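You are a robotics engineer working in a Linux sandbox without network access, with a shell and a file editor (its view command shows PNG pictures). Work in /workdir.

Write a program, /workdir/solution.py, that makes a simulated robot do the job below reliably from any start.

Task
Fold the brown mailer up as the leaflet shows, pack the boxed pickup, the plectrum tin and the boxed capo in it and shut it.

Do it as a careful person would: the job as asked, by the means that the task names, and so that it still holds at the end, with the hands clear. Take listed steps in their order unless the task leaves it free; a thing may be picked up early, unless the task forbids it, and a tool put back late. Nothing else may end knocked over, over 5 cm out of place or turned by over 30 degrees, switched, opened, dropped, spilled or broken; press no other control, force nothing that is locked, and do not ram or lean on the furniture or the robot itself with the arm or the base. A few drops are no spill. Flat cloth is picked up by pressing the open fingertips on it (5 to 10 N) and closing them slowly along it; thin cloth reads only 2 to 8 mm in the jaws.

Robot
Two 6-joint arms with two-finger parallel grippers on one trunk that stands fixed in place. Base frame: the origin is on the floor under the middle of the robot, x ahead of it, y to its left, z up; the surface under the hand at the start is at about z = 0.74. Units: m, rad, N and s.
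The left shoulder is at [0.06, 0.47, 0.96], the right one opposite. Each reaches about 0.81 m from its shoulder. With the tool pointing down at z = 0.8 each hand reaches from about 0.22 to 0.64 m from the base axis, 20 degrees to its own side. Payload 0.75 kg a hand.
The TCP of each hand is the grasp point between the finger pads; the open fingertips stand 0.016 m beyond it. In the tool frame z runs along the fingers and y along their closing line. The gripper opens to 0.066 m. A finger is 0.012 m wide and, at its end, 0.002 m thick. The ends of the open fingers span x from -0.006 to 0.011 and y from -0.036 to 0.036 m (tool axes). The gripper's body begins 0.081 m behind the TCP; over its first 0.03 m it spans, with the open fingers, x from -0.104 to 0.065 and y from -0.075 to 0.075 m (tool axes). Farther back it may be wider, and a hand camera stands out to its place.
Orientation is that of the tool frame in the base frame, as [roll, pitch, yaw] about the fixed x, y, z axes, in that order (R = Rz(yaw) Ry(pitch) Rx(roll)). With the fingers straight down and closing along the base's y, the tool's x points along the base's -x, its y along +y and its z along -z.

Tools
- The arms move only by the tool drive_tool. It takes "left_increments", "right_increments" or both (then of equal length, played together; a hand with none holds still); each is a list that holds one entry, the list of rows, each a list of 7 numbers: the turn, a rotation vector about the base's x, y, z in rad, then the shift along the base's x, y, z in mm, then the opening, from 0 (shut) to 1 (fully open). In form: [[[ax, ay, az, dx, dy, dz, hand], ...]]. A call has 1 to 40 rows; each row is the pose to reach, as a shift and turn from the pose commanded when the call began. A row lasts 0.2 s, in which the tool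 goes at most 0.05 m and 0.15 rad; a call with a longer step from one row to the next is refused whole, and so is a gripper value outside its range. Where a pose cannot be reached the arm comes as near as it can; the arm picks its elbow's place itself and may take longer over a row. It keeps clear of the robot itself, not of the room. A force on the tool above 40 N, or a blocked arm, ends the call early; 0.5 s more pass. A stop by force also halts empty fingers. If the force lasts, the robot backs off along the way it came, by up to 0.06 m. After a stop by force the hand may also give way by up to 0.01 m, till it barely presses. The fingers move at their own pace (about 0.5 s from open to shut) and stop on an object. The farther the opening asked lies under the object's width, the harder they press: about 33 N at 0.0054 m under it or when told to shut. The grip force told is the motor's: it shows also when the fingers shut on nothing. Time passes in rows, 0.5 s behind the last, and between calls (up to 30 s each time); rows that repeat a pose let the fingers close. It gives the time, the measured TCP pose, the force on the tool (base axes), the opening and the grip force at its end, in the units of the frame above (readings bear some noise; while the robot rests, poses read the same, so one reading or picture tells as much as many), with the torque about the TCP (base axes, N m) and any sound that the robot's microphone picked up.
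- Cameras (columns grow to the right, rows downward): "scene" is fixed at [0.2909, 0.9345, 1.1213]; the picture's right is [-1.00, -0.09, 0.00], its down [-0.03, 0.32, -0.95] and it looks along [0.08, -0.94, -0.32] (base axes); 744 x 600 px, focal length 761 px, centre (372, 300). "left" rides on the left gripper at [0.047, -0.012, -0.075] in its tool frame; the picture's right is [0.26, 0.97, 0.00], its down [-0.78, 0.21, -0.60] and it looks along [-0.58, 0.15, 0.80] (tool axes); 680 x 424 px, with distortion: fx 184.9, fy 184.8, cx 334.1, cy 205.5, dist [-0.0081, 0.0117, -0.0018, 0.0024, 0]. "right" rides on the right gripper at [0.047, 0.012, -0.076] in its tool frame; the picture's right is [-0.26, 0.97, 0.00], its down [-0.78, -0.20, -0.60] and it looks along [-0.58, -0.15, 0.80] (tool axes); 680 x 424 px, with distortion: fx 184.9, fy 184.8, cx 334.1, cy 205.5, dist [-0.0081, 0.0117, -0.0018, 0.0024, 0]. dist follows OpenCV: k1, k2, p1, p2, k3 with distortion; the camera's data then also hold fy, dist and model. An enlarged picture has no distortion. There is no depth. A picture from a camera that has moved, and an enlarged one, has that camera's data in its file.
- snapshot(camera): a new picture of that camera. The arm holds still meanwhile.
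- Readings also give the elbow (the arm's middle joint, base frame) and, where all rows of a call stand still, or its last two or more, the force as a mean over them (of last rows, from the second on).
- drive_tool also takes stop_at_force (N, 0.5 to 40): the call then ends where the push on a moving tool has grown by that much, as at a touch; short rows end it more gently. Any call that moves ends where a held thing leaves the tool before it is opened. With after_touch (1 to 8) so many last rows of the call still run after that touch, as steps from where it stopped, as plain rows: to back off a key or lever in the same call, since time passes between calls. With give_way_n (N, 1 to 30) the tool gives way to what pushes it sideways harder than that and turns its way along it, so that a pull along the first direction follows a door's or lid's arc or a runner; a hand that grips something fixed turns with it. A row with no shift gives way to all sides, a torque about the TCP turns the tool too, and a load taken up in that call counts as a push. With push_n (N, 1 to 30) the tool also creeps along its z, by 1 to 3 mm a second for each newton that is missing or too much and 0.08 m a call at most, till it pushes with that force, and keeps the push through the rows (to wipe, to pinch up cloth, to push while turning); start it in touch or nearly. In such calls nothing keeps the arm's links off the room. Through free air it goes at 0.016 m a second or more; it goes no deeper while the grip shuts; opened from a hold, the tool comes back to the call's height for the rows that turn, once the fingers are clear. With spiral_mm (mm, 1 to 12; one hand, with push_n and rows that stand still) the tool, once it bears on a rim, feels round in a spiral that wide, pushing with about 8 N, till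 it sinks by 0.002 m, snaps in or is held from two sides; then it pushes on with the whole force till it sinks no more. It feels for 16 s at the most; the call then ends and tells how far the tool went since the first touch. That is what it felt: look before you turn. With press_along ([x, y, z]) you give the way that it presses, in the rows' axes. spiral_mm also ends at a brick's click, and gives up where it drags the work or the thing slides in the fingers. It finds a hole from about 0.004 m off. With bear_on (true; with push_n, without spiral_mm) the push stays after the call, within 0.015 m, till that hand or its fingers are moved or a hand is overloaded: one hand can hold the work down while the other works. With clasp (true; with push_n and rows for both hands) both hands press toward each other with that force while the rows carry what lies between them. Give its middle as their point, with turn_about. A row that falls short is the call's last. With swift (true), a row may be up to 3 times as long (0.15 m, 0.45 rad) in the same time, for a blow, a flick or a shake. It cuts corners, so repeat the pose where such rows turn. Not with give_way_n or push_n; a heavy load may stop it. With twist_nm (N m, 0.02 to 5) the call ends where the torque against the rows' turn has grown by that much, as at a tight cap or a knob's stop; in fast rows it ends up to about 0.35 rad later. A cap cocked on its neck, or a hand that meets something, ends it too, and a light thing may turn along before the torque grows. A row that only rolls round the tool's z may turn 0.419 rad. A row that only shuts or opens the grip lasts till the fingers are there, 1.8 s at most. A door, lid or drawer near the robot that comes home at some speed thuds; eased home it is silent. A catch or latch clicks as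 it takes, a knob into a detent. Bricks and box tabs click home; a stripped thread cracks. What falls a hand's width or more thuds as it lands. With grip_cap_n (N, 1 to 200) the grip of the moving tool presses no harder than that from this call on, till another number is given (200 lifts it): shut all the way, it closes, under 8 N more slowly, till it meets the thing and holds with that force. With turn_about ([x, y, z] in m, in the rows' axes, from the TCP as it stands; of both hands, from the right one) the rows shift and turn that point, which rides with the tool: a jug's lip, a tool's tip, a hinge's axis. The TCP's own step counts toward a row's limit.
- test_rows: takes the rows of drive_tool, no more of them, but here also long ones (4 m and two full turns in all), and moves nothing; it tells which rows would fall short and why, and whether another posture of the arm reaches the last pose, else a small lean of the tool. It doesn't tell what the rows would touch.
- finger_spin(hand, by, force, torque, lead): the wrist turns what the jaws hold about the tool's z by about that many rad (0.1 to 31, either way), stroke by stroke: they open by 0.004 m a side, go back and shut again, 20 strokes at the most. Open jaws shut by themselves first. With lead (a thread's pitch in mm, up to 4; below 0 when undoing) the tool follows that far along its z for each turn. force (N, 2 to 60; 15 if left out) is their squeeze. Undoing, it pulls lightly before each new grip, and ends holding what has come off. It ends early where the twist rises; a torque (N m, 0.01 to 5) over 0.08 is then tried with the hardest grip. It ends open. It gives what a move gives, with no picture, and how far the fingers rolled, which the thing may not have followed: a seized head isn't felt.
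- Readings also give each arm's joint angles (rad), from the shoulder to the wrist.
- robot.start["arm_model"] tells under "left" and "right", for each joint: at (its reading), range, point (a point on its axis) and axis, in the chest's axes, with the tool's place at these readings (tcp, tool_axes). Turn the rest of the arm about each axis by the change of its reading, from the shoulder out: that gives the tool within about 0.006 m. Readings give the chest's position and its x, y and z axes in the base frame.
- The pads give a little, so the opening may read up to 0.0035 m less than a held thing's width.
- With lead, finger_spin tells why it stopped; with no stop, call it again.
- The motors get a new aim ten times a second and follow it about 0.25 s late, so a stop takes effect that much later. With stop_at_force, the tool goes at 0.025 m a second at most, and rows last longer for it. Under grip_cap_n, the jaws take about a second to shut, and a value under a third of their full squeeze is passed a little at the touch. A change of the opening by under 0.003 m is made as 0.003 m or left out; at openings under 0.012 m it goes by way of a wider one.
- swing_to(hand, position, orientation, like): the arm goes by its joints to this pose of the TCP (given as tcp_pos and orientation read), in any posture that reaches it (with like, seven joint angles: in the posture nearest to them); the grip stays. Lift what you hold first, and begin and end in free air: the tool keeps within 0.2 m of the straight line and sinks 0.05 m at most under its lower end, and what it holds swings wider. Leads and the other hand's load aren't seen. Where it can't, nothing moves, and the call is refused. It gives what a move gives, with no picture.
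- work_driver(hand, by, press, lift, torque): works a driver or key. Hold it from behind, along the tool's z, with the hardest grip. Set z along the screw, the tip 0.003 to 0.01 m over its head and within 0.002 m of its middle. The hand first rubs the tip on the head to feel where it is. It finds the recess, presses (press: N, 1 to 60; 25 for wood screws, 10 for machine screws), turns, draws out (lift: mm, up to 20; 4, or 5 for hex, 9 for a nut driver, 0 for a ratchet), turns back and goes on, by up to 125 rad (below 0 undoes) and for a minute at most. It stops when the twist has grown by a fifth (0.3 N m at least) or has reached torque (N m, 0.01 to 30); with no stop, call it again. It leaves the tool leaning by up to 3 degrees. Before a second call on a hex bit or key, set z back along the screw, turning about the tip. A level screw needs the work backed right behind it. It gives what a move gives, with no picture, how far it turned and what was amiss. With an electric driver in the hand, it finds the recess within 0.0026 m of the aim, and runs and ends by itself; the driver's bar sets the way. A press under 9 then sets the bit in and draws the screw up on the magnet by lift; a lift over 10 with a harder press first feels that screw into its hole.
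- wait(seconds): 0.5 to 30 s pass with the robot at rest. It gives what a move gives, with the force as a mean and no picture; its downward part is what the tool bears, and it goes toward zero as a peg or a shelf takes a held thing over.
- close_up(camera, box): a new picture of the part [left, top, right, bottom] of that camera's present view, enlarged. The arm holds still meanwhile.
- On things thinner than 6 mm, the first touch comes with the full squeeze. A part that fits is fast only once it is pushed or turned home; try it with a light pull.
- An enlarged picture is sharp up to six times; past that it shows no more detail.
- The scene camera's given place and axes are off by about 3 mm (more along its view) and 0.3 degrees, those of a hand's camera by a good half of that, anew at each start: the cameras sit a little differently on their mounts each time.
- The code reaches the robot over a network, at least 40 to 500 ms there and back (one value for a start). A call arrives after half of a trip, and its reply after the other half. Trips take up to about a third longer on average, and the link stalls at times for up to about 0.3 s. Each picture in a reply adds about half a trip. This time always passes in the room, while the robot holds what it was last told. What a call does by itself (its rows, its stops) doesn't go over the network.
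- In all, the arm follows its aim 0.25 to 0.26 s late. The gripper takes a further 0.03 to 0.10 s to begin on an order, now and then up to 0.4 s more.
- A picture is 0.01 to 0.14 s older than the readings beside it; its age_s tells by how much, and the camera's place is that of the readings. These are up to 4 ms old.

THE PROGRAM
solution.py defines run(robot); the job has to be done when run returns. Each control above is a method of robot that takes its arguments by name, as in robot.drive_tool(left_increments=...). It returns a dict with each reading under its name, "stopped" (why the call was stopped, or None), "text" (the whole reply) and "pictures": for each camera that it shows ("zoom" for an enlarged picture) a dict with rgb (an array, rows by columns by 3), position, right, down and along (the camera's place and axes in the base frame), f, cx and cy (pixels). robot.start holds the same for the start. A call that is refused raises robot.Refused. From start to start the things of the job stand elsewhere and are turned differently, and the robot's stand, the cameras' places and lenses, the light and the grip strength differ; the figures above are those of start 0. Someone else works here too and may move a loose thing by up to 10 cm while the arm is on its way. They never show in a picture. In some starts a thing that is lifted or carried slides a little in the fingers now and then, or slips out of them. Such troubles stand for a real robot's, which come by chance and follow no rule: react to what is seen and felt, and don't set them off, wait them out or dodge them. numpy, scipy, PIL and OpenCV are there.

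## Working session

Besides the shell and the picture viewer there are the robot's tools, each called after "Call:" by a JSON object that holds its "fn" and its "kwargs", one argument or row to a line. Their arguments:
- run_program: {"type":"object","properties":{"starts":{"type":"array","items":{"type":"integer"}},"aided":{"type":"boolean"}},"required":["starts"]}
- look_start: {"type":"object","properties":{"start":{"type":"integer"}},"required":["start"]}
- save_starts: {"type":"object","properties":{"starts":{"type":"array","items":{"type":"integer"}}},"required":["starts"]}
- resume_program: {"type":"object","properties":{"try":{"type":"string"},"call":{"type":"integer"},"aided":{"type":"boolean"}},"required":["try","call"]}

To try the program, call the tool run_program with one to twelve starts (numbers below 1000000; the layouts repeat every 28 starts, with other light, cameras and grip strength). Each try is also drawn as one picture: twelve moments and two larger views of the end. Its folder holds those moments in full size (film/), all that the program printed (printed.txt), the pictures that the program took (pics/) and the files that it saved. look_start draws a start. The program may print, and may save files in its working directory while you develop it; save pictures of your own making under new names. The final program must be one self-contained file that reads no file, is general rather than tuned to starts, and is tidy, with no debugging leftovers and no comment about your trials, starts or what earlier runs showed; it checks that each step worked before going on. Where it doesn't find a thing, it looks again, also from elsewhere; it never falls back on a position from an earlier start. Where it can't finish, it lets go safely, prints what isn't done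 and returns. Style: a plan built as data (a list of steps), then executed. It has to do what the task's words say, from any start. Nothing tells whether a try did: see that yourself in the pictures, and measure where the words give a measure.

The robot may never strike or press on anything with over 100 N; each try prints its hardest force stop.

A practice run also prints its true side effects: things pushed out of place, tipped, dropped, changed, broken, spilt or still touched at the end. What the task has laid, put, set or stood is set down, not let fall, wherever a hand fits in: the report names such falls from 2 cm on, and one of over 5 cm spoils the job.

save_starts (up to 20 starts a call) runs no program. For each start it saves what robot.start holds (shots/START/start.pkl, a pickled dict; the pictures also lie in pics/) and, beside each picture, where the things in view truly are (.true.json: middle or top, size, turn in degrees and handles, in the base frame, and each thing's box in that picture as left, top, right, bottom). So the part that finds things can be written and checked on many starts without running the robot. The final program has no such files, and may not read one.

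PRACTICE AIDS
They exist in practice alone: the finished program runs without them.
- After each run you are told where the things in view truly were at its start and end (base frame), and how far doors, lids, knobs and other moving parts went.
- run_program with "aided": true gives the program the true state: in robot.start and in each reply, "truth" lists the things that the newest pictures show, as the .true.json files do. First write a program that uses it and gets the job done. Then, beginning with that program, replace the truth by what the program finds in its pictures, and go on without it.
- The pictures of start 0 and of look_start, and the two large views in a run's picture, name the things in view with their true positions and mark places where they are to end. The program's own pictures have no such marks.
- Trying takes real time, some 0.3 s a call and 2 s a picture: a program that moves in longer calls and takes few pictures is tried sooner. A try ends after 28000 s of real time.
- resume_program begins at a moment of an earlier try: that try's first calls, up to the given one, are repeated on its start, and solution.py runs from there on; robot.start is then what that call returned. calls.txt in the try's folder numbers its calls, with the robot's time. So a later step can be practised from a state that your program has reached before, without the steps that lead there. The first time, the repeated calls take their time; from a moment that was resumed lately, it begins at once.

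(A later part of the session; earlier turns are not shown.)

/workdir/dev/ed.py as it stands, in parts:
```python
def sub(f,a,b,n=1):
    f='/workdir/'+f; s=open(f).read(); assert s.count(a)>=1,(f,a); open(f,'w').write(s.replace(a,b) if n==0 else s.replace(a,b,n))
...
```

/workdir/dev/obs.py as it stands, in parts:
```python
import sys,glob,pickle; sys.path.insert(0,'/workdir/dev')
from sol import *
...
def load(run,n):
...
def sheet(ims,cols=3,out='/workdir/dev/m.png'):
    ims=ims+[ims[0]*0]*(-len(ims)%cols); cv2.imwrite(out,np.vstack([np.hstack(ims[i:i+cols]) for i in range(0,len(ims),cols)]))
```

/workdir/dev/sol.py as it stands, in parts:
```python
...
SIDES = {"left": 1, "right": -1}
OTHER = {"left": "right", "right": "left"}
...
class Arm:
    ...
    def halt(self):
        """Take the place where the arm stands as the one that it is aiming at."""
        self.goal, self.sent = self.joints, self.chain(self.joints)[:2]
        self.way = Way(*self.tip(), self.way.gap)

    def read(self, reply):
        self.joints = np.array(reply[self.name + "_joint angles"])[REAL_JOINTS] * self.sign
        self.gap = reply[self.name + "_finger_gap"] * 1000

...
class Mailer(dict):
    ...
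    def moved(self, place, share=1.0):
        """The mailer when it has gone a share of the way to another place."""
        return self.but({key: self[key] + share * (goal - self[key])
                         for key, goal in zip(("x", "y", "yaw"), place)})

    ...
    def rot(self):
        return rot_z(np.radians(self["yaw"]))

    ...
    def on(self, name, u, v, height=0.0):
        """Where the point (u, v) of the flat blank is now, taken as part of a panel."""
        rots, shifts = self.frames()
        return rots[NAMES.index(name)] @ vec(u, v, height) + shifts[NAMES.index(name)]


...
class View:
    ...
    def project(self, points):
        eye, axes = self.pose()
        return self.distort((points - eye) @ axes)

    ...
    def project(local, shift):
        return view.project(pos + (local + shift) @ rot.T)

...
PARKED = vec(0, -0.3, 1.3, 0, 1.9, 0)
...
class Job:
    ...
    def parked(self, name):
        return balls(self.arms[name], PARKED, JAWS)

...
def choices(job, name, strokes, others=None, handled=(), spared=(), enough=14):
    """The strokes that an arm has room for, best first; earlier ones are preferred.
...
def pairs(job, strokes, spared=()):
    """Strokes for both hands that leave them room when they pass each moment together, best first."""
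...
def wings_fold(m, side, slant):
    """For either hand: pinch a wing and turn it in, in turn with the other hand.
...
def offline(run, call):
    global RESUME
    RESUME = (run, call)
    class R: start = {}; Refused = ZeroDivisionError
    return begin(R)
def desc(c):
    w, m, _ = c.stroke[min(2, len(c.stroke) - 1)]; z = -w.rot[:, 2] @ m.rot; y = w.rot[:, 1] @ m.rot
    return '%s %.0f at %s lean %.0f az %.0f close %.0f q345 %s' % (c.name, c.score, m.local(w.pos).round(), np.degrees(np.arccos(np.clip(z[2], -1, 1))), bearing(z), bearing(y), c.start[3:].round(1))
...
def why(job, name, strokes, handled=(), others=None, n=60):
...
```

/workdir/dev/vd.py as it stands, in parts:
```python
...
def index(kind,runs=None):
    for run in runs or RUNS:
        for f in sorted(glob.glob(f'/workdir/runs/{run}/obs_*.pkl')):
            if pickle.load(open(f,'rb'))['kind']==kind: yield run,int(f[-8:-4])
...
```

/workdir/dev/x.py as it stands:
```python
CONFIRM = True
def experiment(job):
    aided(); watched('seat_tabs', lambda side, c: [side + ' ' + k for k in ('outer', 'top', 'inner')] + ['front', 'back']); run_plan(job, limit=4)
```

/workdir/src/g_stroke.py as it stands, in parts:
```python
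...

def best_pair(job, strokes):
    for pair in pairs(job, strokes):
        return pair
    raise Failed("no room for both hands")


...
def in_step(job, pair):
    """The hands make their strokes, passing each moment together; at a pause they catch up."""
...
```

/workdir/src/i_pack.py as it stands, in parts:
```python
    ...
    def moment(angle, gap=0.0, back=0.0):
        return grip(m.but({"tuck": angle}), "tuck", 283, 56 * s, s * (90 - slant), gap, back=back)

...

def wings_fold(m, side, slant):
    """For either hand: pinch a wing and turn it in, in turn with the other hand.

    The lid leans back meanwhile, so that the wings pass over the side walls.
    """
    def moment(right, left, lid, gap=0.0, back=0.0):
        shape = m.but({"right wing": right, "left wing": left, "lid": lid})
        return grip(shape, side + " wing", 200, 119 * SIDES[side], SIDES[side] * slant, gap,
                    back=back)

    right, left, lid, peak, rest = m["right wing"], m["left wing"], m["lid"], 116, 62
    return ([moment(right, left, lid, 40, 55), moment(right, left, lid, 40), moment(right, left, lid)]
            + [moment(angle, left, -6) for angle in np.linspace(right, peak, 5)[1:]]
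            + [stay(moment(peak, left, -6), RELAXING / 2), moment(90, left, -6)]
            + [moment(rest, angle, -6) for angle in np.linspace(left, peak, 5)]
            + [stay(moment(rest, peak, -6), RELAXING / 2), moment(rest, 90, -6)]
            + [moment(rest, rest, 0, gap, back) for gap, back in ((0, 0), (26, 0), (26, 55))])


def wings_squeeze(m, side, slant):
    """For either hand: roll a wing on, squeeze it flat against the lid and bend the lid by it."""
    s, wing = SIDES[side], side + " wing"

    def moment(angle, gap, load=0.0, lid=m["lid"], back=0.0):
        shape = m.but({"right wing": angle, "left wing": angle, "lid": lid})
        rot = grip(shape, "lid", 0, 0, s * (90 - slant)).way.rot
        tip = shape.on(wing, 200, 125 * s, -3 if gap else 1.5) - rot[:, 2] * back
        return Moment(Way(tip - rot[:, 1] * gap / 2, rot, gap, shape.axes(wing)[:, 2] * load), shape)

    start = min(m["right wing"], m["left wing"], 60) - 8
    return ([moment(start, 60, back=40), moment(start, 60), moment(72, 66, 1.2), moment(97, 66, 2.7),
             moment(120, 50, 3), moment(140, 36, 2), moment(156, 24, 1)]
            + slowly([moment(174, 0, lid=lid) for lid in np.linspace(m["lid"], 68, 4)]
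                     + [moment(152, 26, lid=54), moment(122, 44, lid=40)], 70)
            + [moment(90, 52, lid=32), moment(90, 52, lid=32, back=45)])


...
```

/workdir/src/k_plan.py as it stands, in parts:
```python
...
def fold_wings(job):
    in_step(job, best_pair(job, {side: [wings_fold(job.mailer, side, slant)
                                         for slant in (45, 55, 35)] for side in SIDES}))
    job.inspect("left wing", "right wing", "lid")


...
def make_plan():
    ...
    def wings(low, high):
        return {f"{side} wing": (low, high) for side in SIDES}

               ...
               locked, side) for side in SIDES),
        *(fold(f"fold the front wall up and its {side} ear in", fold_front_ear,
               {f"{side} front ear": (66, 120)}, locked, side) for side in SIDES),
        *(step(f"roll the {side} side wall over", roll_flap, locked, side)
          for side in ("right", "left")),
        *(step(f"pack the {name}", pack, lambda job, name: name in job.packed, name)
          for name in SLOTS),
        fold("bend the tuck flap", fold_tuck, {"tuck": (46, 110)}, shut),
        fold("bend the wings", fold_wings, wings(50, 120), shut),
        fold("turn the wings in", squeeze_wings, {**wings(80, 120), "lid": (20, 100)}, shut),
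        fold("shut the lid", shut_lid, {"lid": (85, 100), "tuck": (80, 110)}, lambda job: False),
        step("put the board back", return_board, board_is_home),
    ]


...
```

```bash
cd /workdir; cat dev/hook.py; cat dev/dry.sh dev/all.sh dev/build.sh dev/p.sh
```

```text
import pickle, os, time, traceback
np.set_printoptions(precision=1, suppress=True, linewidth=200)
SHORT = {"front wall": "front", "back wall": "back", "lid": "lid", "tuck flap": "tuck"}
for _s in SIDES:
    SHORT.update({_s + " inner wall": _s + " inner", _s + " wall top": _s + " top", _s + " outer wall": _s + " outer",
                  _s + " front ear": _s + " front ear", _s + " back ear": _s + " back ear", _s + " lid wing": _s + " wing"})
GOODS_T = {'order board': 'board', 'boxed pickup': 'pickup', 'plectrum tin': 'tin', 'boxed capo': 'capo'}
def abbr(k): return ''.join(w[0] for w in k.split()).upper() if ' ' in k else k
def mstr(m, keys=None): return ' '.join('%s=%.0f' % (abbr(k), v) for k, v in m.items() if (k in keys if keys else abs(v) >= 1.5))
LOGF = None
def log(*a):
    global LOGF
    if DRY: return print(*a)
    LOGF = LOGF or open('log.txt', 'w'); print(*a, file=LOGF, flush=True)
class Proxy:
    def __init__(s, robot, n=0):
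        s.r = robot; s.n = n; s.start = robot.start; s.Refused = robot.Refused; s.true = {}; s.items = {}; s.fresh = set(); s.t = 0; s.last = None; s.note(robot.start)
    def note(s, r):
        s.t = r.get('time_s', s.t)
        for t in r.get('truth') or []:
            n = t['name']
            if n == 'brown mailer':
                s.true.update(x=t['centre'][0] * 1000, y=t['centre'][1] * 1000, yaw=(t['yaw'] + 270) % 360 - 180, z=t['centre'][2] * 1000 - 741, tilt=t['tilt']); s.fresh |= {'x', 'y', 'yaw', 'z', 'tilt'}
            elif 'now' in t:
                k = SHORT.get(n[13:], n); s.true[k] = t['now']; s.fresh.add(k)
            elif n in GOODS_T: s.items[GOODS_T[n]] = t; s.fresh.add(GOODS_T[n])
    def __getattr__(s, k):
        f = getattr(s.r, k)
        def g(**kw):
            s.n += 1; r = f(**kw)
            if r.get('pictures'): s.note(r); s.last = r['pictures']
            s.t = r.get('time_s', s.t)
            if r.get('stopped'): log('  STOP', s.n, r['stopped'])
            if r.get('heard'): log('  HEARD', s.n, r['heard'])
            return r
        return g
def arms_state(job): return {n: {k: (tuple(v) if k == 'way' else v) for k, v in a.__dict__.items()} for n, a in job.arms.items()}
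def cp(job, label):
    if DRY: return print('== %s t=%.0f' % (label, job.robot.t))
    d = dict(arms=arms_state(job), mailer=job.mailer and dict(job.mailer), things={k: tuple(v) for k, v in job.things.items()}, true=job.robot.true, items=job.robot.items, pics=job.pics0,
             rig={k: getattr(job.rig, k) for k in ('clicks', 'cap', 'caps')}, label=label,
             extra={k: v for k, v in job.__dict__.items() if k not in ('robot', 'rig', 'arms', 'cameras', 'mailer', 'things', 'pics0')})
    pickle.dump(d, open('cp_%d.pkl' % job.robot.n, 'wb')); log('== CP', job.robot.n, label, 't=%.0f' % job.robot.t)
def begin(robot):
    if not RESUME:
        job = Job(Proxy(robot)); job.label = None; job.pics0 = {k: v for k, v in robot.start.items() if k != 'truth'}
        for p in job.pics0['pictures'].values(): p.pop('truth', None)
        return job
    d = pickle.load(open('/workdir/runs/%s/cp_%d.pkl' % RESUME, 'rb'))
    p = Proxy(robot, RESUME[1]); p.start = d['pics']; p.true = d['true']; p.items = d['items']; job = Job(p); job.pics0 = d['pics']
    for n, a in job.arms.items(): a.__dict__.update({k: v for k, v in d['arms'][n].items() if k != 'limits'}); a.way = Way(*a.way)
    job.mailer = d['mailer'] and Mailer(d['mailer']); job.things = {k: Block(*v) for k, v in d['things'].items()}; job.__dict__.update(d['extra']); job.rig.__dict__.update(d.get('rig', {})); job.label = d.get('label'); job.calibrated = True
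    return job
def zoom(job, tag='', uvw=(0, 0, 60), size=460):
    if DRY: return
    p = job.pics0['pictures']['scene']; d = job.mailer.point(*uvw) / 1000 - p['position']; z = d @ p['along']
    x = p['f'] * (d @ p['right']) / z + p['cx']; y = p['f'] * (d @ p['down']) / z + p['cy']; h = min(size / 2000 * p['f'] / z, 299)
    x = np.clip(x, h * 1.24, 744 - h * 1.24); y = np.clip(y, h, 600 - h); job.robot.fresh = set()
    job.robot.close_up(camera='scene', box=[int(x - h * 1.24), int(y - h), int(x + h * 1.24), int(y + h)])
    log(' ', job.robot.n, tag, 'T:', mstr({k: v for k, v in job.robot.true.items() if k in job.robot.fresh}))
def explain(job, name, stroke, bent=1, rolls=(0, 1)):
    arm = job.arms[name]
    for roll in [(np.eye(3), HALF_ROLL)[i] for i in rolls]:
        print(' roll')
        for way, mailer, _ in stroke:
            q = arm.solve(way._replace(rot=way.rot @ roll), bent)
            if q is None: print('   unreach', mailer.local(way.pos)); continue
            sp = balls(arm, q, way.gap); a = from_blocks(sp, stack(FURNITURE[1:] + list(job.things.values()))); b = from_blocks(sp, stack(FURNITURE[:1] + panel_blocks(mailer)))
            print('  ', mailer.local(way.pos).round(), np.round(q, 2).tolist(), 'around %.0f #%d card %.0f #%d' % (a.min(), a.argmin(), b[18:].min(), b[18:].argmin() + 18), 'other %.0f' % from_balls(sp, job.standing(OTHER[name])).min())
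def offline(run, call):
    global RESUME
    RESUME = (run, call)
    class R: start = {}; Refused = ZeroDivisionError
    return begin(R)
def desc(c):
    w, m, _ = c.stroke[min(2, len(c.stroke) - 1)]; z = -w.rot[:, 2] @ m.rot; y = w.rot[:, 1] @ m.rot
    return '%s %.0f at %s lean %.0f az %.0f close %.0f q345 %s' % (c.name, c.score, m.local(w.pos).round(), np.degrees(np.arccos(np.clip(z[2], -1, 1))), bearing(z), bearing(y), c.start[3:].round(1))
def sc(job, name, st, others=None): return ' '.join('%.0f%s' % (x.score, '+-'[int(x.start[4] < 0)]) for x in choices(job, name, [st], others, enough=99)) or '.'
_si = Stroke.__init__
def _sinit(self, job, c): log('   ', job.robot.n, desc(c)); _si(self, job, c)
Stroke.__init__ = _sinit
_snap = Job.snap
def _s(self, name):
    v = _snap(self, name); o = self.arms[OTHER[name]]; p = self.robot.last[name]
    v.raw = dict(name=name, joints=v.joints, hidden=balls(o, o.joints, o.gap), gap=self.arms[name].gap, n=self.robot.n,
                 picture={k: (cv2.imencode('.png', x)[1] if k == 'rgb' else x) for k, x in p.items() if k != 'truth'})
    return v
Job.snap = _s
def record(job, kind, views, focus, **more):
    d = dict(kind=kind, views=[v.raw for v in views], focus=focus, prior=dict(job.mailer), true=dict(job.robot.true), fresh=set(job.robot.fresh), items=dict(job.robot.items),
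             things={k: tuple(v) for k, v in job.things.items()}, holding=dict(job.holding), calib={n: (a.offset, a.camera_shift) for n, a in job.arms.items()}, gauge=getattr(job, 'gauge', None), scenes=job.robot.scenes, **more)
    pickle.dump(d, open('obs_%04d.pkl' % job.robot.n, 'wb'))
_round = Job.look_round
def _lr(self, glances):
    self.robot.fresh = set(); self.robot.scenes = []
    if not DRY: self.robot.scenes = [scene_raw(self)]
    return _round(self, glances)
Job.look_round = _lr
def true_interpret(job, views, creases):
    t, fresh = job.robot.true, job.robot.fresh; record(job, 'inspect', views, creases)
    m = job.mailer.but({k: t[k] for k in CREASES if k in fresh}).but({k: t[k] + job.gauge[k] for k in PLACE})
    f = fit(views, m, {'x': 4., 'y': 4., 'yaw': 1.5}, (6, 4, 3, 3))
    log('  look', job.robot.n, mstr(m, list(creases) + list(PLACE)), 'unseen', [abbr(k) for k in creases if k not in fresh], 'moved', np.subtract(m.place, job.mailer.place), 'fit', np.subtract(f.place, m.place), 'z %.0f' % t['z'])
    return f
def true_goods(job):
    if not hasattr(job, 'gauge'): job.gauge = {k: job.mailer[k] - job.robot.true[k] for k in PLACE}
    b = job.things.get('board'); target = b.centre if b else vec(380, -220, TABLE); job.robot.fresh = set()
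    qs = job.viewpoints('right', target, (260, 320), 10, 30); qs.sort(key=lambda q: job.arms['right'].tip(q)[1][2, 2])
    views = job.look_round([('right', q) for q in qs[:2]]); record(job, 'goods', views, ())
    g = vec(job.gauge['x'], job.gauge['y'], 0)
    job.things = {n: Block(rot_z(np.radians(t['yaw'])), np.array(t['centre']) * 1000 + g, np.array(t['size']) * 500) for n, t in job.robot.items.items() if n not in job.packed}
    log('  goods', job.robot.n, {n: (b.centre[:2].round().tolist(), round(bearing(b.rot[:, 0]))) for n, b in job.things.items()})
def true_confirm(job, name):
    if CONFIRM: job.robot.fresh = set(); job.robot.scenes = [scene_raw(job)]; record(job, 'confirm', [job.snap(name)], ())
DRY = False; CONFIRM = False; RESUME = None
def aided():
    Job.interpret = true_interpret; Job.find_goods = true_goods; Job.confirm = true_confirm
class Enough(Exception): pass
def run_plan(job, last=None, limit=3, skip=()):
    plan = make_plan(); titles = [s.title for s in plan]; n = Counter()
    def wrapped(step):
        def action(job):
            n[step.title] += 1
            if n[step.title] > limit: raise Enough('gave up: ' + step.title)
            cp(job, 'before ' + step.title + ' x%d' % n[step.title]); step.action(job)
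        return step._replace(action=action)
    try: left = execute(job, [wrapped(s) for s in plan[:titles.index(last) + 1 if last else None] if s.title not in skip]); left = left and 'gave up: ' + left.title
    except Enough as e: left = e
    cp(job, 'end'); print('*', left or 'DONE', {k: v for k, v in n.items() if v > 1}, mstr(job.robot.true))
_play = Rig.play
def _pl(self, stations, rest=1):
    try: _play(self, stations, rest)
    finally:
        if WATCH and not DRY: watch(JOB, list(stations))
Rig.play = _pl
def watch(job, names):
    r = job.rig.reply; m = job.mailer
    log('     .', job.robot.n, *('%s tip %s want %s gap %.1f/%.0f F %s' % (n[0], m.local(job.arms[n].tip()[0]).round().astype(int), m.local(job.arms[n].way.pos).round().astype(int), job.arms[n].gap, job.arms[n].way.gap, np.round(r[n + '_contact_force']).astype(int)) for n in names))
    if WATCH is not True:
        job.robot.fresh = set(); job.robot.snapshot(camera='scene'); log('        T', mstr({k: v for k, v in job.robot.true.items() if k in job.robot.fresh}, WATCH + ['x', 'y', 'yaw']))
def watched(name, keys=True):
    f = globals()[name]
    def g(job, *a):
        global WATCH
        old = WATCH; WATCH = keys(*a) if callable(keys) else keys
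        try:
            if WATCH and not DRY: watch(job, [n for n in SIDES if np.abs(job.arms[n].goal - PARKED).max() > .01])
            return f(job, *a)
        finally: WATCH = old
    globals()[name] = g
WATCH = None
def scene_raw(job):
    p = job.robot.snapshot(camera='scene')['pictures']['scene']
    return dict(hidden=np.concatenate([balls(a, a.joints, a.gap) for a in job.arms.values()]), picture={k: (cv2.imencode('.png', x)[1] if k == 'rgb' else x) for k, x in p.items() if k != 'truth'})
def run(robot):
    global JOB
    job = JOB = begin(robot)
    try: experiment(job)
    except Exception: print(traceback.format_exc()[-700:])
def dry(job=None):
    "run the experiment without physics"
    global DRY, survey
    DRY = True; job = job or offline(*RESUME)
    def play(stations, rest=1, **o):
        job.robot.t += .2 * (max(len(job.arms[n].commands(p)) for n, p in stations.items()) + rest) + .8
        for n in stations: job.arms[n].joints = job.arms[n].goal
        job.rig.clicks += 2
        if 'right' in stations: job.arms['right'].gap = GAPS.get(job.robot.t * 0, 0)
    def swing(n, q): a = job.arms[n]; a.joints = a.goal = q; a.way = Way(*a.tip(q), a.way.gap); a.sent = a.chain(q)[:2]
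    job.rig.play = play; job.rig.swing = swing; job.snap = lambda name: None; job.confirm = lambda name: None
    job.interpret = lambda views, creases: job.mailer; job.find_goods = lambda: None
    class Any(float):
        def __sub__(s, o): return 0.
    GAPS = {0: Any()}
    c0 = time.time()
    try: experiment(job)
    except Exception: print(traceback.format_exc()[-700:])
    print('cpu %.0f s, robot %.0f s' % (time.time() - c0, job.robot.t)); return job
def fake(start):
    "a job for dry runs, from a saved start and its truth"
    global RESUME
    import json
    RESUME = None; st = pickle.load(open('/workdir/shots/%d/start.pkl' % start, 'rb'))
    st['truth'] = [t for c in ('scene', 'left', 'right') for t in json.load(open('/workdir/shots/%d/pics/000_%s.true.json' % (start, c)))['things']]
    class R: Refused = ZeroDivisionError
    R.start = st; job = begin(R); t = job.robot.true; job.mailer = flat_mailer(t['x'], t['y'], t['yaw'])
    job.things = {n: Block(rot_z(np.radians(t['yaw'])), np.array(t['centre']) * 1000, np.array(t['size']) * 500) for n, t in job.robot.items.items()}
    if 'board' not in job.things:
        P = np.array([b.centre for b in job.things.values()]); d = np.linalg.svd(P - P.mean(0))[2][0]
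        job.things['board'] = Block(about_w(bearing(d) + 90), vec(*P.mean(0)[:2], 744), vec(65, 120, 4))
    for a in job.arms.values(): a.joints = PARKED; a.halt()
    job.calibrated = True
    return job
def why(job, name, strokes, handled=(), others=None, n=60):
    "for each option the worst moment"
    arm = job.arms[name]; around = FURNITURE[1:] + [b for k, b in job.things.items() if k not in handled]; others = job.standing(OTHER[name]) if others is None else others
    for k, stroke in enumerate(list(strokes)[:n]):
        out = []
        for roll in (np.eye(3), HALF_ROLL):
            worst = (99, ''); last = None
            for i, (way, mailer, _) in enumerate(stroke):
                q = arm.solve(way._replace(rot=way.rot @ roll), 1)
                if q is None: worst = (-999, 'unreach@%d' % i); break
                if last is not None and np.abs(q - last).max() > 1.3: worst = (-999, 'jump@%d j%d' % (i, np.abs(q - last).argmax())); break
                last = q; sp = balls(arm, q, way.gap); B = FURNITURE[:1] + panel_blocks(mailer)
                a = [(from_blocks(sp, stack([b])).min() + 5, 'around%d#%d@%d' % (j, from_blocks(sp, stack([b])).argmin(), i)) for j, b in enumerate(around)]
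                a += [(from_blocks(sp[18:], stack([b])).min() + 5, '%s#%d@%d' % (abbr((['table'] + NAMES)[j]), from_blocks(sp[18:], stack([b])).argmin() + 18, i)) for j, b in enumerate(B)]
                a += [(from_balls(sp, others).min(), 'other@%d' % i), (120 * min((q - arm.limits[0]).min(), (arm.limits[1] - q).min()), 'limit@%d' % i), (72 * (q[2] - arm.crook - .13), 'elbow@%d' % i), (72 * (abs(q[4]) - .2), 'wrist@%d' % i)]
                worst = min(worst, *a)
            out.append('%.0f %s' % worst)
        if DRY or k < 6: log("     opt", k, " | ".join(out))
_bc = best_choice
def best_choice(job, name, strokes, **w):
    try: return _bc(job, name, strokes, **w)
    except Failed:
        if not getattr(job, 'told', 0): why(job, name, strokes, w.get('handled', ())); job.told = 1
        raise
_co = carry_on
def stepwise(keys, test):
    "play strokes moment by moment, with the truth after each"
    global carry_on
    def carry_on(job, name, moments):
        global WATCH
        if DRY or not test(job, name, moments): return _co(job, name, moments)
        old = WATCH; WATCH = keys
        try:
            for moment in moments: _co(job, name, [moment])
        finally: WATCH = old
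#!/bin/sh
# dry.sh [start]
cd /workdir; sh dev/build.sh dev/hook.py dev/x.py && cd dev && if [ -n "$1" ]; then python3 -c "import sol; sol.dry(sol.fake($1))"; else python3 -c "import sol; sol.dry()"; fi
#!/bin/sh
cd /workdir; sh dev/build.sh dev/hook.py dev/x.py; cd dev
one() { python3 -c "import sol; sol.dry(sol.fake($1))" > /tmp/dry_$1.txt 2>&1; }
for s in ${@:-$(seq 0 27)}; do echo $s; done | xargs -P 2 -I{} sh -c 'python3 -c "import sol; sol.dry(sol.fake({}))" > /tmp/dry_{}.txt 2>&1'
for s in ${@:-$(seq 0 27)}; do echo "$s: $(grep -E '^    0 (left|right)' /tmp/dry_$s.txt | awk '{printf "%s ", $3}') $(grep -E '^\*|no room|no free|cannot|Error' /tmp/dry_$s.txt | uniq | head -2 | tr '\n' ' ') $(tail -1 /tmp/dry_$s.txt)"; done
#!/bin/sh
# build.sh [experiment files...] : concatenate src + extras into solution.py
cd /workdir
python3 - "$@" <<'P'
import sys,glob
parts=[open(f).read().rstrip('\n') for f in sorted(glob.glob('src/*.py'))+sys.argv[1:]]
s='\n\n\n'.join(p.lstrip('\n') for p in parts)+'\n'
open('solution.py','w').write(s); open('dev/sol.py','w').write(s)
compile(s,'solution.py','exec')
P
python3 dev/names.py
#!/bin/sh
# p.sh [run-prefix] [width]: the log of the last run(s)
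cd /workdir/runs; for d in $(ls -d ${1:-$(ls | tail -1 | cut -c1-3)_}*); do echo "#### $d"; cat $d/log.txt $d/printed.txt | grep -v '^ *$' | cut -c1-${2:-170}; done
```

```bash
cd /workdir; ls runs | tail -20; ls runs/077_start29 | grep cp_ | tr '\n' ' '; grep '== CP' runs/077_start29/log.txt; grep -A12 'before bend the tuck' runs/077_start29/log.txt | head -5; sed -n '/before bend the tuck/,$p' runs/077_start29/log.txt | cut -c1-200
```

```text
072_start2
073_start0
073_start10
073_start19
074_start28
074_start32
074_start38
074_start41
074_start47
074_start55
075_start38
077_start29
077_start33
077_start36
077_start44
077_start50
077_start53
078_start36
079_start36
080_start36
cp_0.pkl cp_151.pkl cp_173.pkl cp_196.pkl cp_218.pkl cp_276.pkl cp_304.pkl cp_341.pkl cp_38.pkl cp_381.pkl cp_404.pkl cp_427.pkl cp_44.pkl cp_448.pkl cp_470.pkl cp_491.pkl cp_518.pkl cp_545.pkl cp_55.pkl cp_562.pkl cp_583.pkl cp_599.pkl cp_618.pkl cp_74.pkl cp_92.pkl == CP 0 before find the mailer x1 t=0
== CP 38 before find the goods x1 t=107
== CP 44 before push the board aside x1 t=124
== CP 55 before lay the blank square x1 t=148
== CP 74 before lay the blank square x2 t=202
== CP 92 before fold the back wall up x1 t=256
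== CP 151 before lay the blank square x3 t=466
== CP 173 before turn the left back ear in x1 t=529
== CP 196 before turn the right back ear in x1 t=629
== CP 218 before fold the front wall up and its left ear in x1 t=729
== CP 276 before fold the front wall up and its right ear in x1 t=926
== CP 304 before roll the right side wall over x1 t=1032
== CP 341 before roll the left side wall over x1 t=1150
== CP 381 before pack the pickup x1 t=1279
== CP 404 before pack the pickup x2 t=1350
== CP 427 before pack the pickup x3 t=1419
== CP 448 before pack the tin x1 t=1479
== CP 470 before pack the capo x1 t=1544
== CP 491 before bend the tuck flap x1 t=1606
== CP 518 before bend the tuck flap x2 t=1697
== CP 545 before bend the wings x1 t=1788
== CP 562 before turn the wings in x1 t=1841
== CP 583 before turn the wings in x2 t=1909
== CP 599 before shut the lid x1 t=1964
== CP 618 end t=2024
== CP 491 before bend the tuck flap x1 t=1606
    491 left 15 at [-10.  95.  42.] lean 25 az 180 close 90 q345 [ 0.5  0.8 -1.5]
  look 503 x=368 y=99 yaw=-1 unseen [] moved [-2.2 -0.8 -0.9] fit [-1.5  0.4  0.1] z 0
    503 right 10 at [ 59. -56. 223.] lean 65 az -91 close 0 q345 [1.4 0.8 1.3]
  look 518 lid=-1 tuck=40 x=369 y=109 yaw=-1 unseen [] moved [ 2.5  9.6 -0.1] fit [-0.5  1.3  0.3] z 0
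== CP 491 before bend the tuck flap x1 t=1606
    491 left 15 at [-10.  95.  42.] lean 25 az 180 close 90 q345 [ 0.5  0.8 -1.5]
  look 503 x=368 y=99 yaw=-1 unseen [] moved [-2.2 -0.8 -0.9] fit [-1.5  0.4  0.1] z 0
    503 right 10 at [ 59. -56. 223.] lean 65 az -91 close 0 q345 [1.4 0.8 1.3]
  look 518 lid=-1 tuck=40 x=369 y=109 yaw=-1 unseen [] moved [ 2.5  9.6 -0.1] fit [-0.5  1.3  0.3] z 0
== CP 518 before bend the tuck flap x2 t=1697
    518 left 15 at [-10.  95.  42.] lean 25 az 180 close -90 q345 [0.6 0.6 1.8]
  look 530 x=372 y=100 yaw=0 unseen [] moved [1.8 0.2 0.1] fit [-1.3  0.7  0.4] z 0
    530 right 12 at [ 47. -56. 216.] lean 71 az -106 close -0 q345 [2.  0.6 0.2]
  look 545 lid=-1 tuck=55 x=373 y=100 yaw=1 unseen [] moved [ 2.3 -0.7  0.6] fit [-0.6 -0.9 -0.8] z 0
== CP 545 before bend the wings x1 t=1788
    545 left 2 at [ 64. 119. 140.] lean 35 az 88 close -0 q345 [-0.7  1.1  1.7]
    549 right 2 at [  63. -119.  140.] lean 35 az -89 close 179 q345 [ 0.6  0.9 -1.1]
  look 562 lid=-0 LW=45 RW=46 x=375 y=96 yaw=3 unseen [] moved [ 2.6 -3.1  2.8] fit [-0.5  0.7 -0.6] z 0
== CP 562 before turn the wings in x1 t=1841
    562 left 15 at [ 61. 101. 140.] lean 60 az 90 close -180 q345 [-1.3  1.1 -0.9]
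    566 right 14 at [  61. -101.  140.] lean 70 az -90 close 0 q345 [1.6 1.  1. ]
  STOP 571 stopped in row 32 (left hand): the force on the tool passed its limit at 50 N (the readings are from after the stop); the commanded pose is now the measured one
  look 583 front=90 back=91 lid=8 tuck=54 LFE=90 LBE=90 LW=43 LO=90 LT=94 LI=86 RFE=90 RBE=90 RW=46 RO=90 RT=95 RI=85 x=302 y=90 yaw=4 unseen ['LFE', 'LBE', 'RBE'] moved [-72.5  -6.7   1.6] fit [ 0.1 
== CP 583 before turn the wings in x2 t=1909
    583 left 14 at [ 47. 101. 139.] lean 80 az 92 close 180 q345 [-1.7  1.4 -0.1]
    586 right 15 at [  47. -101.  139.] lean 70 az -93 close -0 q345 [1.8 0.9 0.6]
  look 599 lid=30 tuck=54 LW=97 RW=97 x=304 y=86 yaw=5 unseen [] moved [ 1.9 -3.7  0.6] fit [-2.5  1.2 -0.1] z 0
== CP 599 before shut the lid x1 t=1964
    599 right 15 at [ 69. -68.   7.] lean 42 az -72 close 108 q345 [ 0.9  0.9 -0.1]
    604 left 15 at [-36. -55. 131.] lean 6 az 0 close -0 q345 [-0.3  1.7  0.6]
  look 618 lid=91 tuck=88 x=301 y=87 yaw=2 unseen [] moved [-0.5 -0.2 -2.9] fit [-0.6 -1.6  0. ] z 0
== CP 618 end t=2024
```

```bash
cd /workdir; cat > /tmp/t.py <<'E'
import sys; sys.path.insert(0,'/workdir/dev')
import sol, inspect, re
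from sol import *
src=open('/workdir/src/i_pack.py').read()
job=sol.offline('077_start29',545); sol.DRY=True
for a in job.arms.values(): a.joints=PARKED; a.halt()
for place in ((373,100,1),(355,100,0),(390,100,0),(370,70,0),(370,50,0)):
  job.mailer=job.mailer.moved(place)
  for peak in (100,108,116):
    exec(src.replace('116, 62',f'{peak}, 58'),sol.__dict__)
    st={side:[sol.wings_fold(job.mailer,side,slant) for slant in (45,55,35,65,25)] for side in SIDES}
    p=pairs(job,st)
    print(place,peak,len(p),[[round(c.score) for c in choices(job,n,[s],job.parked(OTHER[n]),enough=99)][:1] for n in SIDES for s in st[n]], p and desc(p[0][0]), p and desc(p[0][1]))
job.mailer=job.mailer.moved((373,100,1))
for n in SIDES: why(job,n,[sol.wings_fold(job.mailer,n,slant) for slant in (45,55,35,65,25)],others=job.parked(OTHER[n]))
E
sh dev/build.sh dev/hook.py dev/x.py; OMP_NUM_THREADS=1 python3 /tmp/t.py; for s in 33 53; do sed -n '/before bend the wings/,/end t/p' runs/077_start$s/log.txt | cut -c1-150; done
```

```text
(373, 100, 1) 100 1 [[], [], [3], [], [], [], [], [3], [], []] left 2 at [ 64. 119. 140.] lean 35 az 88 close -0 q345 [-0.7  1.   1.7] right 2 at [  63. -119.  140.] lean 35 az -89 close 179 q345 [ 0.6  1.  -1.1]
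(373, 100, 1) 108 0 [[], [], [], [], [], [], [], [], [], []] [] []
(373, 100, 1) 116 0 [[], [], [], [], [], [], [], [], [], []] [] []
(355, 100, 0) 100 1 [[], [], [3], [], [], [], [], [3], [], []] left 2 at [ 64. 119. 140.] lean 35 az 88 close 0 q345 [-0.7  1.   1.7] right 2 at [  63. -119.  140.] lean 35 az -89 close 179 q345 [ 0.6  0.9 -1.1]
(355, 100, 0) 108 0 [[], [], [], [], [], [], [], [], [], []] [] []
(355, 100, 0) 116 0 [[], [], [], [], [], [], [], [], [], []] [] []
(390, 100, 0) 100 1 [[], [], [3], [], [], [], [], [3], [], []] left 2 at [ 64. 119. 140.] lean 35 az 88 close 0 q345 [-0.7  1.1  1.7] right 2 at [  63. -119.  140.] lean 35 az -89 close 179 q345 [ 0.6  1.  -1.1]
(390, 100, 0) 108 0 [[], [], [], [], [], [], [], [], [], []] [] []
(390, 100, 0) 116 0 [[], [], [], [], [], [], [], [], [], []] [] []
(370, 70, 0) 100 1 [[], [], [3], [], [], [], [], [3], [], []] left 2 at [ 64. 119. 140.] lean 35 az 88 close 0 q345 [-0.7  1.   1.6] right 2 at [  63. -119.  140.] lean 35 az -89 close 179 q345 [ 0.6  0.9 -1.2]
(370, 70, 0) 108 0 [[], [], [], [], [], [], [], [], [], []] [] []
(370, 70, 0) 116 0 [[], [], [], [], [], [], [], [], [], []] [] []
(370, 50, 0) 100 1 [[], [], [3], [], [], [], [], [3], [], []] left 2 at [ 64. 119. 140.] lean 35 az 88 close 0 q345 [-0.7  1.   1.6] right 2 at [  63. -119.  140.] lean 35 az -89 close 179 q345 [ 0.7  0.9 -1.3]
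(370, 50, 0) 108 0 [[], [], [], [], [], [], [], [], [], []] [] []
(370, 50, 0) 116 0 [[], [], [], [], [], [], [], [], [], []] [] []
     opt 0 -999 unreach@11 | -999 unreach@11
     opt 1 -999 jump@11 j3 | -999 jump@11 j5
     opt 2 -999 unreach@11 | -18 tuck#18@13
     opt 3 -999 jump@11 j3 | -999 unreach@11
     opt 4 -999 unreach@11 | -10 tuck#19@13
     opt 0 -999 jump@4 j5 | -999 jump@4 j5
     opt 1 -999 jump@4 j5 | -999 jump@4 j5
     opt 2 -999 unreach@6 | -999 jump@4 j5
     opt 3 -999 jump@4 j5 | -999 jump@4 j3
     opt 4 -999 unreach@6 | -999 jump@4 j5
== CP 564 before bend the wings x1 t=1582
    564 left 2 at [ 63. 119. 140.] lean 35 az 89 close -0 q345 [-0.8  1.   1.6]
    568 right 2 at [  62. -119.  140.] lean 35 az -91 close 179 q345 [ 0.6  1.  -1.1]
  look 581 lid=1 LW=47 RW=46 x=370 y=99 yaw=1 unseen [] moved [-1.5 -0.  -0.3] fit [ 2.3  0.5 -0.6] z 0
== CP 581 before turn the wings in x1 t=1632
    581 left 15 at [ 60. 101. 140.] lean 60 az 90 close 180 q345 [-1.3  1.1 -0.9]
    585 right 14 at [  60. -101.  140.] lean 70 az -90 close -0 q345 [1.6 1.  0.9]
  STOP 590 stopped in row 33 (left hand): the force on the tool passed its limit at 54 N (the readings are from after the stop); the commanded pose is
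  look 603 front=90 back=91 lid=8 tuck=54 LFE=90 LBE=90 LW=47 LO=90 LT=94 LI=86 RFE=90 RBE=90 RW=46 RO=90 RT=94 RI=86 x=304 y=110 yaw=9 unseen ['LFE',
== CP 603 before turn the wings in x2 t=1688
    603 left 7 at [ 47. 101. 138.] lean 80 az 92 close -180 q345 [-1.7  1.4 -0.1]
    607 right 14 at [  47. -101.  138.] lean 70 az -93 close 0 q345 [1.7 1.  0.7]
  look 622 lid=30 tuck=54 LW=97 RW=96 x=306 y=105 yaw=10 unseen [] moved [-0.3 -3.4  0.8] fit [ 1.6  0.  -0.3] z 0
== CP 622 before shut the lid x1 t=1750
    622 right 15 at [ 69. -68.   7.] lean 42 az -80 close 100 q345 [0.8 1.  0.1]
    627 left 15 at [-36. -55. 131.] lean 7 az 0 close -0 q345 [-0.4  1.6  0.5]
  look 642 lid=91 tuck=88 x=302 y=105 yaw=5 unseen [] moved [-5.6 -0.  -4.7] fit [0.2 0.1 0.1] z 0
== CP 642 end t=1806
== CP 493 before bend the wings x1 t=1527
    493 left 2 at [ 65. 119. 140.] lean 35 az 87 close 0 q345 [-0.7  1.1  1.6]
    496 right 2 at [  65. -119.  140.] lean 35 az -87 close -179 q345 [ 0.6  1.  -1.3]
  look 509 lid=-0 LW=42 RW=46 x=372 y=95 yaw=4 unseen [] moved [ 0.7 -3.9  3.4] fit [ 0.3 -0.2  0.2] z 0
== CP 509 before turn the wings in x1 t=1578
    509 left 15 at [ 62. 101. 140.] lean 60 az 89 close 180 q345 [-1.2  1.1 -0.9]
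    512 right 15 at [  62. -101.  140.] lean 60 az -89 close -0 q345 [1.3 1.  1.1]
  STOP 517 stopped in row 32 (left hand): the force on the tool passed its limit at 52 N (the readings are from after the stop); the commanded pose is
  look 531 front=90 back=91 lid=10 tuck=59 LFE=90 LBE=90 LW=45 LO=90 LT=94 LI=86 RFE=90 RBE=90 RW=46 RO=90 RT=94 RI=85 x=300 y=88 yaw=10 unseen ['LFE'
== CP 531 before turn the wings in x2 t=1641
    531 left -2 at [ 45. 101. 138.] lean 80 az 92 close 180 q345 [-1.8  1.4 -0. ]
    534 right 15 at [  45. -101.  138.] lean 61 az -96 close -0 q345 [1.5 0.9 0.7]
  look 547 lid=30 tuck=56 LW=97 RW=97 x=299 y=86 yaw=10 unseen [] moved [-1.1 -2.8 -0.4] fit [-0.2  1.4  0.2] z 0
== CP 547 before shut the lid x1 t=1690
    547 right 15 at [ 69. -68.   7.] lean 42 az -72 close 108 q345 [ 0.8  1.1 -0.2]
    552 left 15 at [-36. -55. 131.] lean 6 az 0 close -0 q345 [-0.3  1.6  0.4]
  look 566 lid=92 tuck=88 x=296 y=88 yaw=8 unseen [] moved [-2.8  0.6 -2.2] fit [ 1.8 -0.8  0.5] z 0
== CP 566 end t=1746
```

```bash
cd /workdir; python3 - <<'E'
import sys; sys.path.insert(0,'dev')
from ed import *
import inspect
print(open('dev/ed.py').read())
E
cat dev/obs.py dev/vd.py dev/ev.py; python3 -c "
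import json;d=json.load(open('/workdir/shots/3/pics/000_right.true.json'))
for t in d['things']:
  if 'mailer' not in t['name']: print(t)"
```

```text
def sub(f,a,b,n=1):
    f='/workdir/'+f; s=open(f).read(); assert s.count(a)>=1,(f,a); open(f,'w').write(s.replace(a,b) if n==0 else s.replace(a,b,n))
def between(f,a,b,new):
    f='/workdir/'+f; s=open(f).read(); i=s.index(a); j=s.index(b,i) if b else len(s); open(f,'w').write(s[:i]+new+s[j:])

import sys,glob,pickle; sys.path.insert(0,'/workdir/dev')
from sol import *
def show(run,a=0,b=9999):
    for f in sorted(glob.glob(f'/workdir/runs/{run}/obs_*.pkl')):
        n=int(f[-8:-4])
        if a<=n<=b:
            d=pickle.load(open(f,'rb')); print(n,d['kind'],''.join(v['name'][0] for v in d['views']),mstr({k:v for k,v in d['true'].items() if k in d['fresh']}))
if __name__=='__main__': show(sys.argv[1],*map(int,sys.argv[2:]))
def load(run,n):
    d=pickle.load(open(f'/workdir/runs/{run}/obs_{n:04d}.pkl','rb'))
    st=pickle.load(open(sorted(glob.glob(f'/workdir/runs/{run}/cp_*.pkl'))[0],'rb'))['pics']
    arms={k:Arm(k,st) for k in SIDES}
    for k,a in arms.items(): View(st['pictures'][k],a); a.offset,a.camera_shift=d['calib'][k]
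    V=[]
    for r in d['views']:
        a=arms[r['name']]; a.joints=r['joints']; a.gap=r['gap']; p=dict(r['picture']); p['rgb']=cv2.imdecode(p['rgb'],1)
        V.append(View(p,a,r['hidden'])); V[-1].raw=p['rgb']
    d['V']=V; d['arms']=arms; d['prior']=Mailer(d['prior']); t=d['true']
    d['T']=d['prior'].but({k:t[k] for k in CREASES if k in d['fresh']}).but({k:t[k]+(d['gauge'] or {}).get(k,0) for k in PLACE if k in d['fresh']})
    return d
def draw(v,*ms,gamma=.7):
    im=np.ascontiguousarray((255*(v.raw/255.)**gamma).astype(np.uint8)[:,:,::-1])
    for m,c in zip(ms,((0,255,0),(0,0,255),(255,255,0))):
        pan,pts=v.edges(m)[:2]
        for p in v.project(carry(m.frames(),pan,pts)): cv2.circle(im,tuple(np.int32(p.round())),1,c,-1)
    return im
def sheet(ims,cols=3,out='/workdir/dev/m.png'):
    ims=ims+[ims[0]*0]*(-len(ims)%cols); cv2.imwrite(out,np.vstack([np.hstack(ims[i:i+cols]) for i in range(0,len(ims),cols)]))
from obs import *
import time
RUNS=[r.split('/')[-1] for r in sorted(glob.glob('/workdir/runs/0[78][3-9]_*')+glob.glob('/workdir/runs/08[1-9]_*')+glob.glob('/workdir/runs/09*')) if glob.glob(r+'/obs_*')]
def index(kind,runs=None):
    for run in runs or RUNS:
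        for f in sorted(glob.glob(f'/workdir/runs/{run}/obs_*.pkl')):
            if pickle.load(open(f,'rb'))['kind']==kind: yield run,int(f[-8:-4])
def rays(v,px):
    K=np.array([[v.focus[0],0,v.centre[0]],[0,v.focus[1],v.centre[1]],[0,0,1]]); p=cv2.undistortPoints(px[:,None].astype(np.float32),K,np.array(v.lens))[:,0]
    return np.column_stack([p,np.ones(len(p))])@v.pose()[1].T
from vd import *
import os
from multiprocessing import Pool
cv2.setNumThreads(1)
def one(a):
    run,n=a; d=load(run,n); t=time.time(); T=fit(d['V'],d['T'],{'x':4.,'y':4.,'yaw':1.5},(6,4,3,3))
    p=d['prior']; lk=[s for s in SIDES if p[s+' outer']>80 and p[s+' inner']>80 and (s+' outer' not in d['focus'] or len(d['focus'])>8) and d['true'].get(s+' outer',0)>80]
    fixed=[c for c in CREASES if lk and (c in('front','back') or (c.split()[0] in lk and 'wing' not in c))]
    loose=[c for c in CREASES if c not in fixed and 'top' not in c]; focus=[c for c in d['focus'] if c in loose]
    G=[p]+[p.but({s+' outer':o,s+' top':.6*i,s+' inner':i}) for s in SIDES if s+' outer' in focus and p[s+' outer']>30 for o,i in((48,70),(0,0))]
    m,doubt=interpret(d['V'],G,focus,loose)
    return run,n,dict(m),dict(T),focus,d['fresh'],agreement(d['V'],m),agreement(d['V'],T),time.time()-t,dict(d['prior']),doubt
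def report(R,lim=6):
    E={}
    for run,n,m,T,focus,fresh,a,aT,dt,prior,doubt in R:
        bad=[]
        for k in list(PLACE)+[c for c in focus if c in fresh]:
            e=m[k]-T[k]; kk=k.replace('left ','').replace('right ','')
            if kk=='top': continue
            if kk=='inner': e+=m[k[:-5]+'top']-T[k[:-5]+'top']
            E.setdefault(kk,[]).append(abs(e))
            if abs(e)>{'x':4,'y':4,'yaw':2,'back':3,'inner':15}.get(kk,lim): bad.append('%s %.0f/%.0f(%.0f)'%(abbr(k)+'?'*(k in doubt),m[k],T[k],prior[k]))
        if bad: print(run[1:3]+run[-3:],n,'a %.2f/%.2f'%(a,aT),'ALL' if len(focus)>8 else '',*bad)
    print({k:(len(v),*np.percentile(v,(50,90)).round(1).tolist()) for k,v in E.items()},'time',np.mean([r[8] for r in R]),'doubts',Counter(abbr(c) for r in R if len(r[4])<6 for c in r[10]),'agree',np.percentile([r[6] for r in R],(0,3,10,50)).round(2).tolist())
if __name__=='__main__':
    L=[a for a in index('inspect') if a[0][:3] in sys.argv[1:]]
    with Pool(2) as p: R=p.map(one,L,4)
    pickle.dump(R,open('/tmp/ev.pkl','wb')); report(R)
{'name': 'boxed pickup', 'centre': [0.451, -0.219, 0.758], 'size': [0.095, 0.042, 0.021], 'yaw': -106.0, 'tilt': 0, 'foot_top_z': [0.748, 0.769], 'box': [283, 170, 330, 193]}
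{'name': 'plectrum tin', 'centre': [0.373, -0.193, 0.756], 'size': [0.058, 0.042, 0.016], 'yaw': -115.0, 'tilt': 0, 'foot_top_z': [0.748, 0.764], 'box': [291, 128, 322, 156]}
{'name': 'boxed capo', 'centre': [0.299, -0.169, 0.756], 'size': [0.08, 0.03, 0.017], 'yaw': -104.0, 'tilt': 0, 'foot_top_z': [0.748, 0.765], 'box': [277, 82, 329, 106]}
{'name': 'order board', 'centre': [0.377, -0.195, 0.744], 'size': [0.13, 0.24, 0.008], 'yaw': -109.0, 'tilt': 0, 'foot_top_z': [0.74, 0.748], 'box': [264, 63, 346, 197]}
```

```bash
cd /workdir; python3 - <<'E'
import sys; sys.path.insert(0,'dev')
from ed import *
sub('src/i_pack.py','def wings_fold(m, side, slant):','def wings_fold(m, side, slant, peak):')
sub('src/i_pack.py','right, left, lid, peak, rest = m["right wing"], m["left wing"], m["lid"], 116, 62','right, left, lid, rest = m["right wing"], m["left wing"], m["lid"], 0.53 * peak')
sub('src/i_pack.py','RELAXING / 2), moment(90, left, -6)]','RELAXING), moment(75, left, -6)]')
sub('src/i_pack.py','RELAXING / 2), moment(rest, 90, -6)]','RELAXING), moment(rest, 75, -6)]')
sub('src/i_pack.py','''        tip = shape.on(wing, 200, 125 * s, -3 if gap else 1.5) - rot[:, 2] * back''','''        reach = np.interp(angle, (45, 97), (53, 38))
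        tip = shape.on(wing, 200, (86.8 + reach) * s, -3 if gap else 1.5) - rot[:, 2] * back''')
sub('src/i_pack.py','''squeeze it flat against the lid and bend the lid by it."""''','''squeeze it flat against the lid and bend the lid by it.

    The finger slides towards the crease as it pushes, so that it does not shove the mailer away.
    """''')
sub('src/k_plan.py','''    in_step(job, best_pair(job, {side: [wings_fold(job.mailer, side, slant)
                                         for slant in (45, 55, 35)] for side in SIDES}))
''','''    in_step(job, best_pair(job, *({side: [wings_fold(job.mailer, side, slant, peak)
                                          for slant in (35, 42, 28)] for side in SIDES}
                                  for peak in (100, 92, 84))))
''')
sub('src/g_stroke.py','''def best_pair(job, strokes):
    for pair in pairs(job, strokes):
        return pair
''','''def best_pair(job, *alternatives):
    for strokes in alternatives:
        for pair in pairs(job, strokes):
            return pair
''')
sub('src/k_plan.py','wings(50, 120)','wings(42, 120)')
E
sh dev/build.sh dev/hook.py dev/x.py; cd dev; cat > /tmp/t.py <<'E'
import sys; sys.path.insert(0,'/workdir/dev')
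from vd import *
L=list(index('goods')); print(len(L),Counter(r for r,n in L))
ims=[]
seen=set()
for r,n in L:
    if r in seen: continue
    seen.add(r); d=load(r,n); v=d['V'][0]
    b=d['items']['board']; c=v.project(np.array(b['centre'])*1000).astype(int)
    x=np.clip(c[0]-120,0,440); y=np.clip(c[1]-100,0,224)
    ims.append(cv2.resize(v.raw[y:y+200,x:x+240,::-1],None,fx=1.6,fy=1.6))
sheet(ims[:16],4)
E
python3 /tmp/t.py
```

```text
40 Counter({'077_start29': 7, '077_start33': 5, '077_start50': 5, '077_start53': 5, '073_start0': 2, '073_start19': 2, '074_start28': 2, '074_start38': 2, '074_start41': 2, '074_start47': 2, '074_start55': 2, '077_start36': 2, '074_start32': 1, '077_start44': 1})
```

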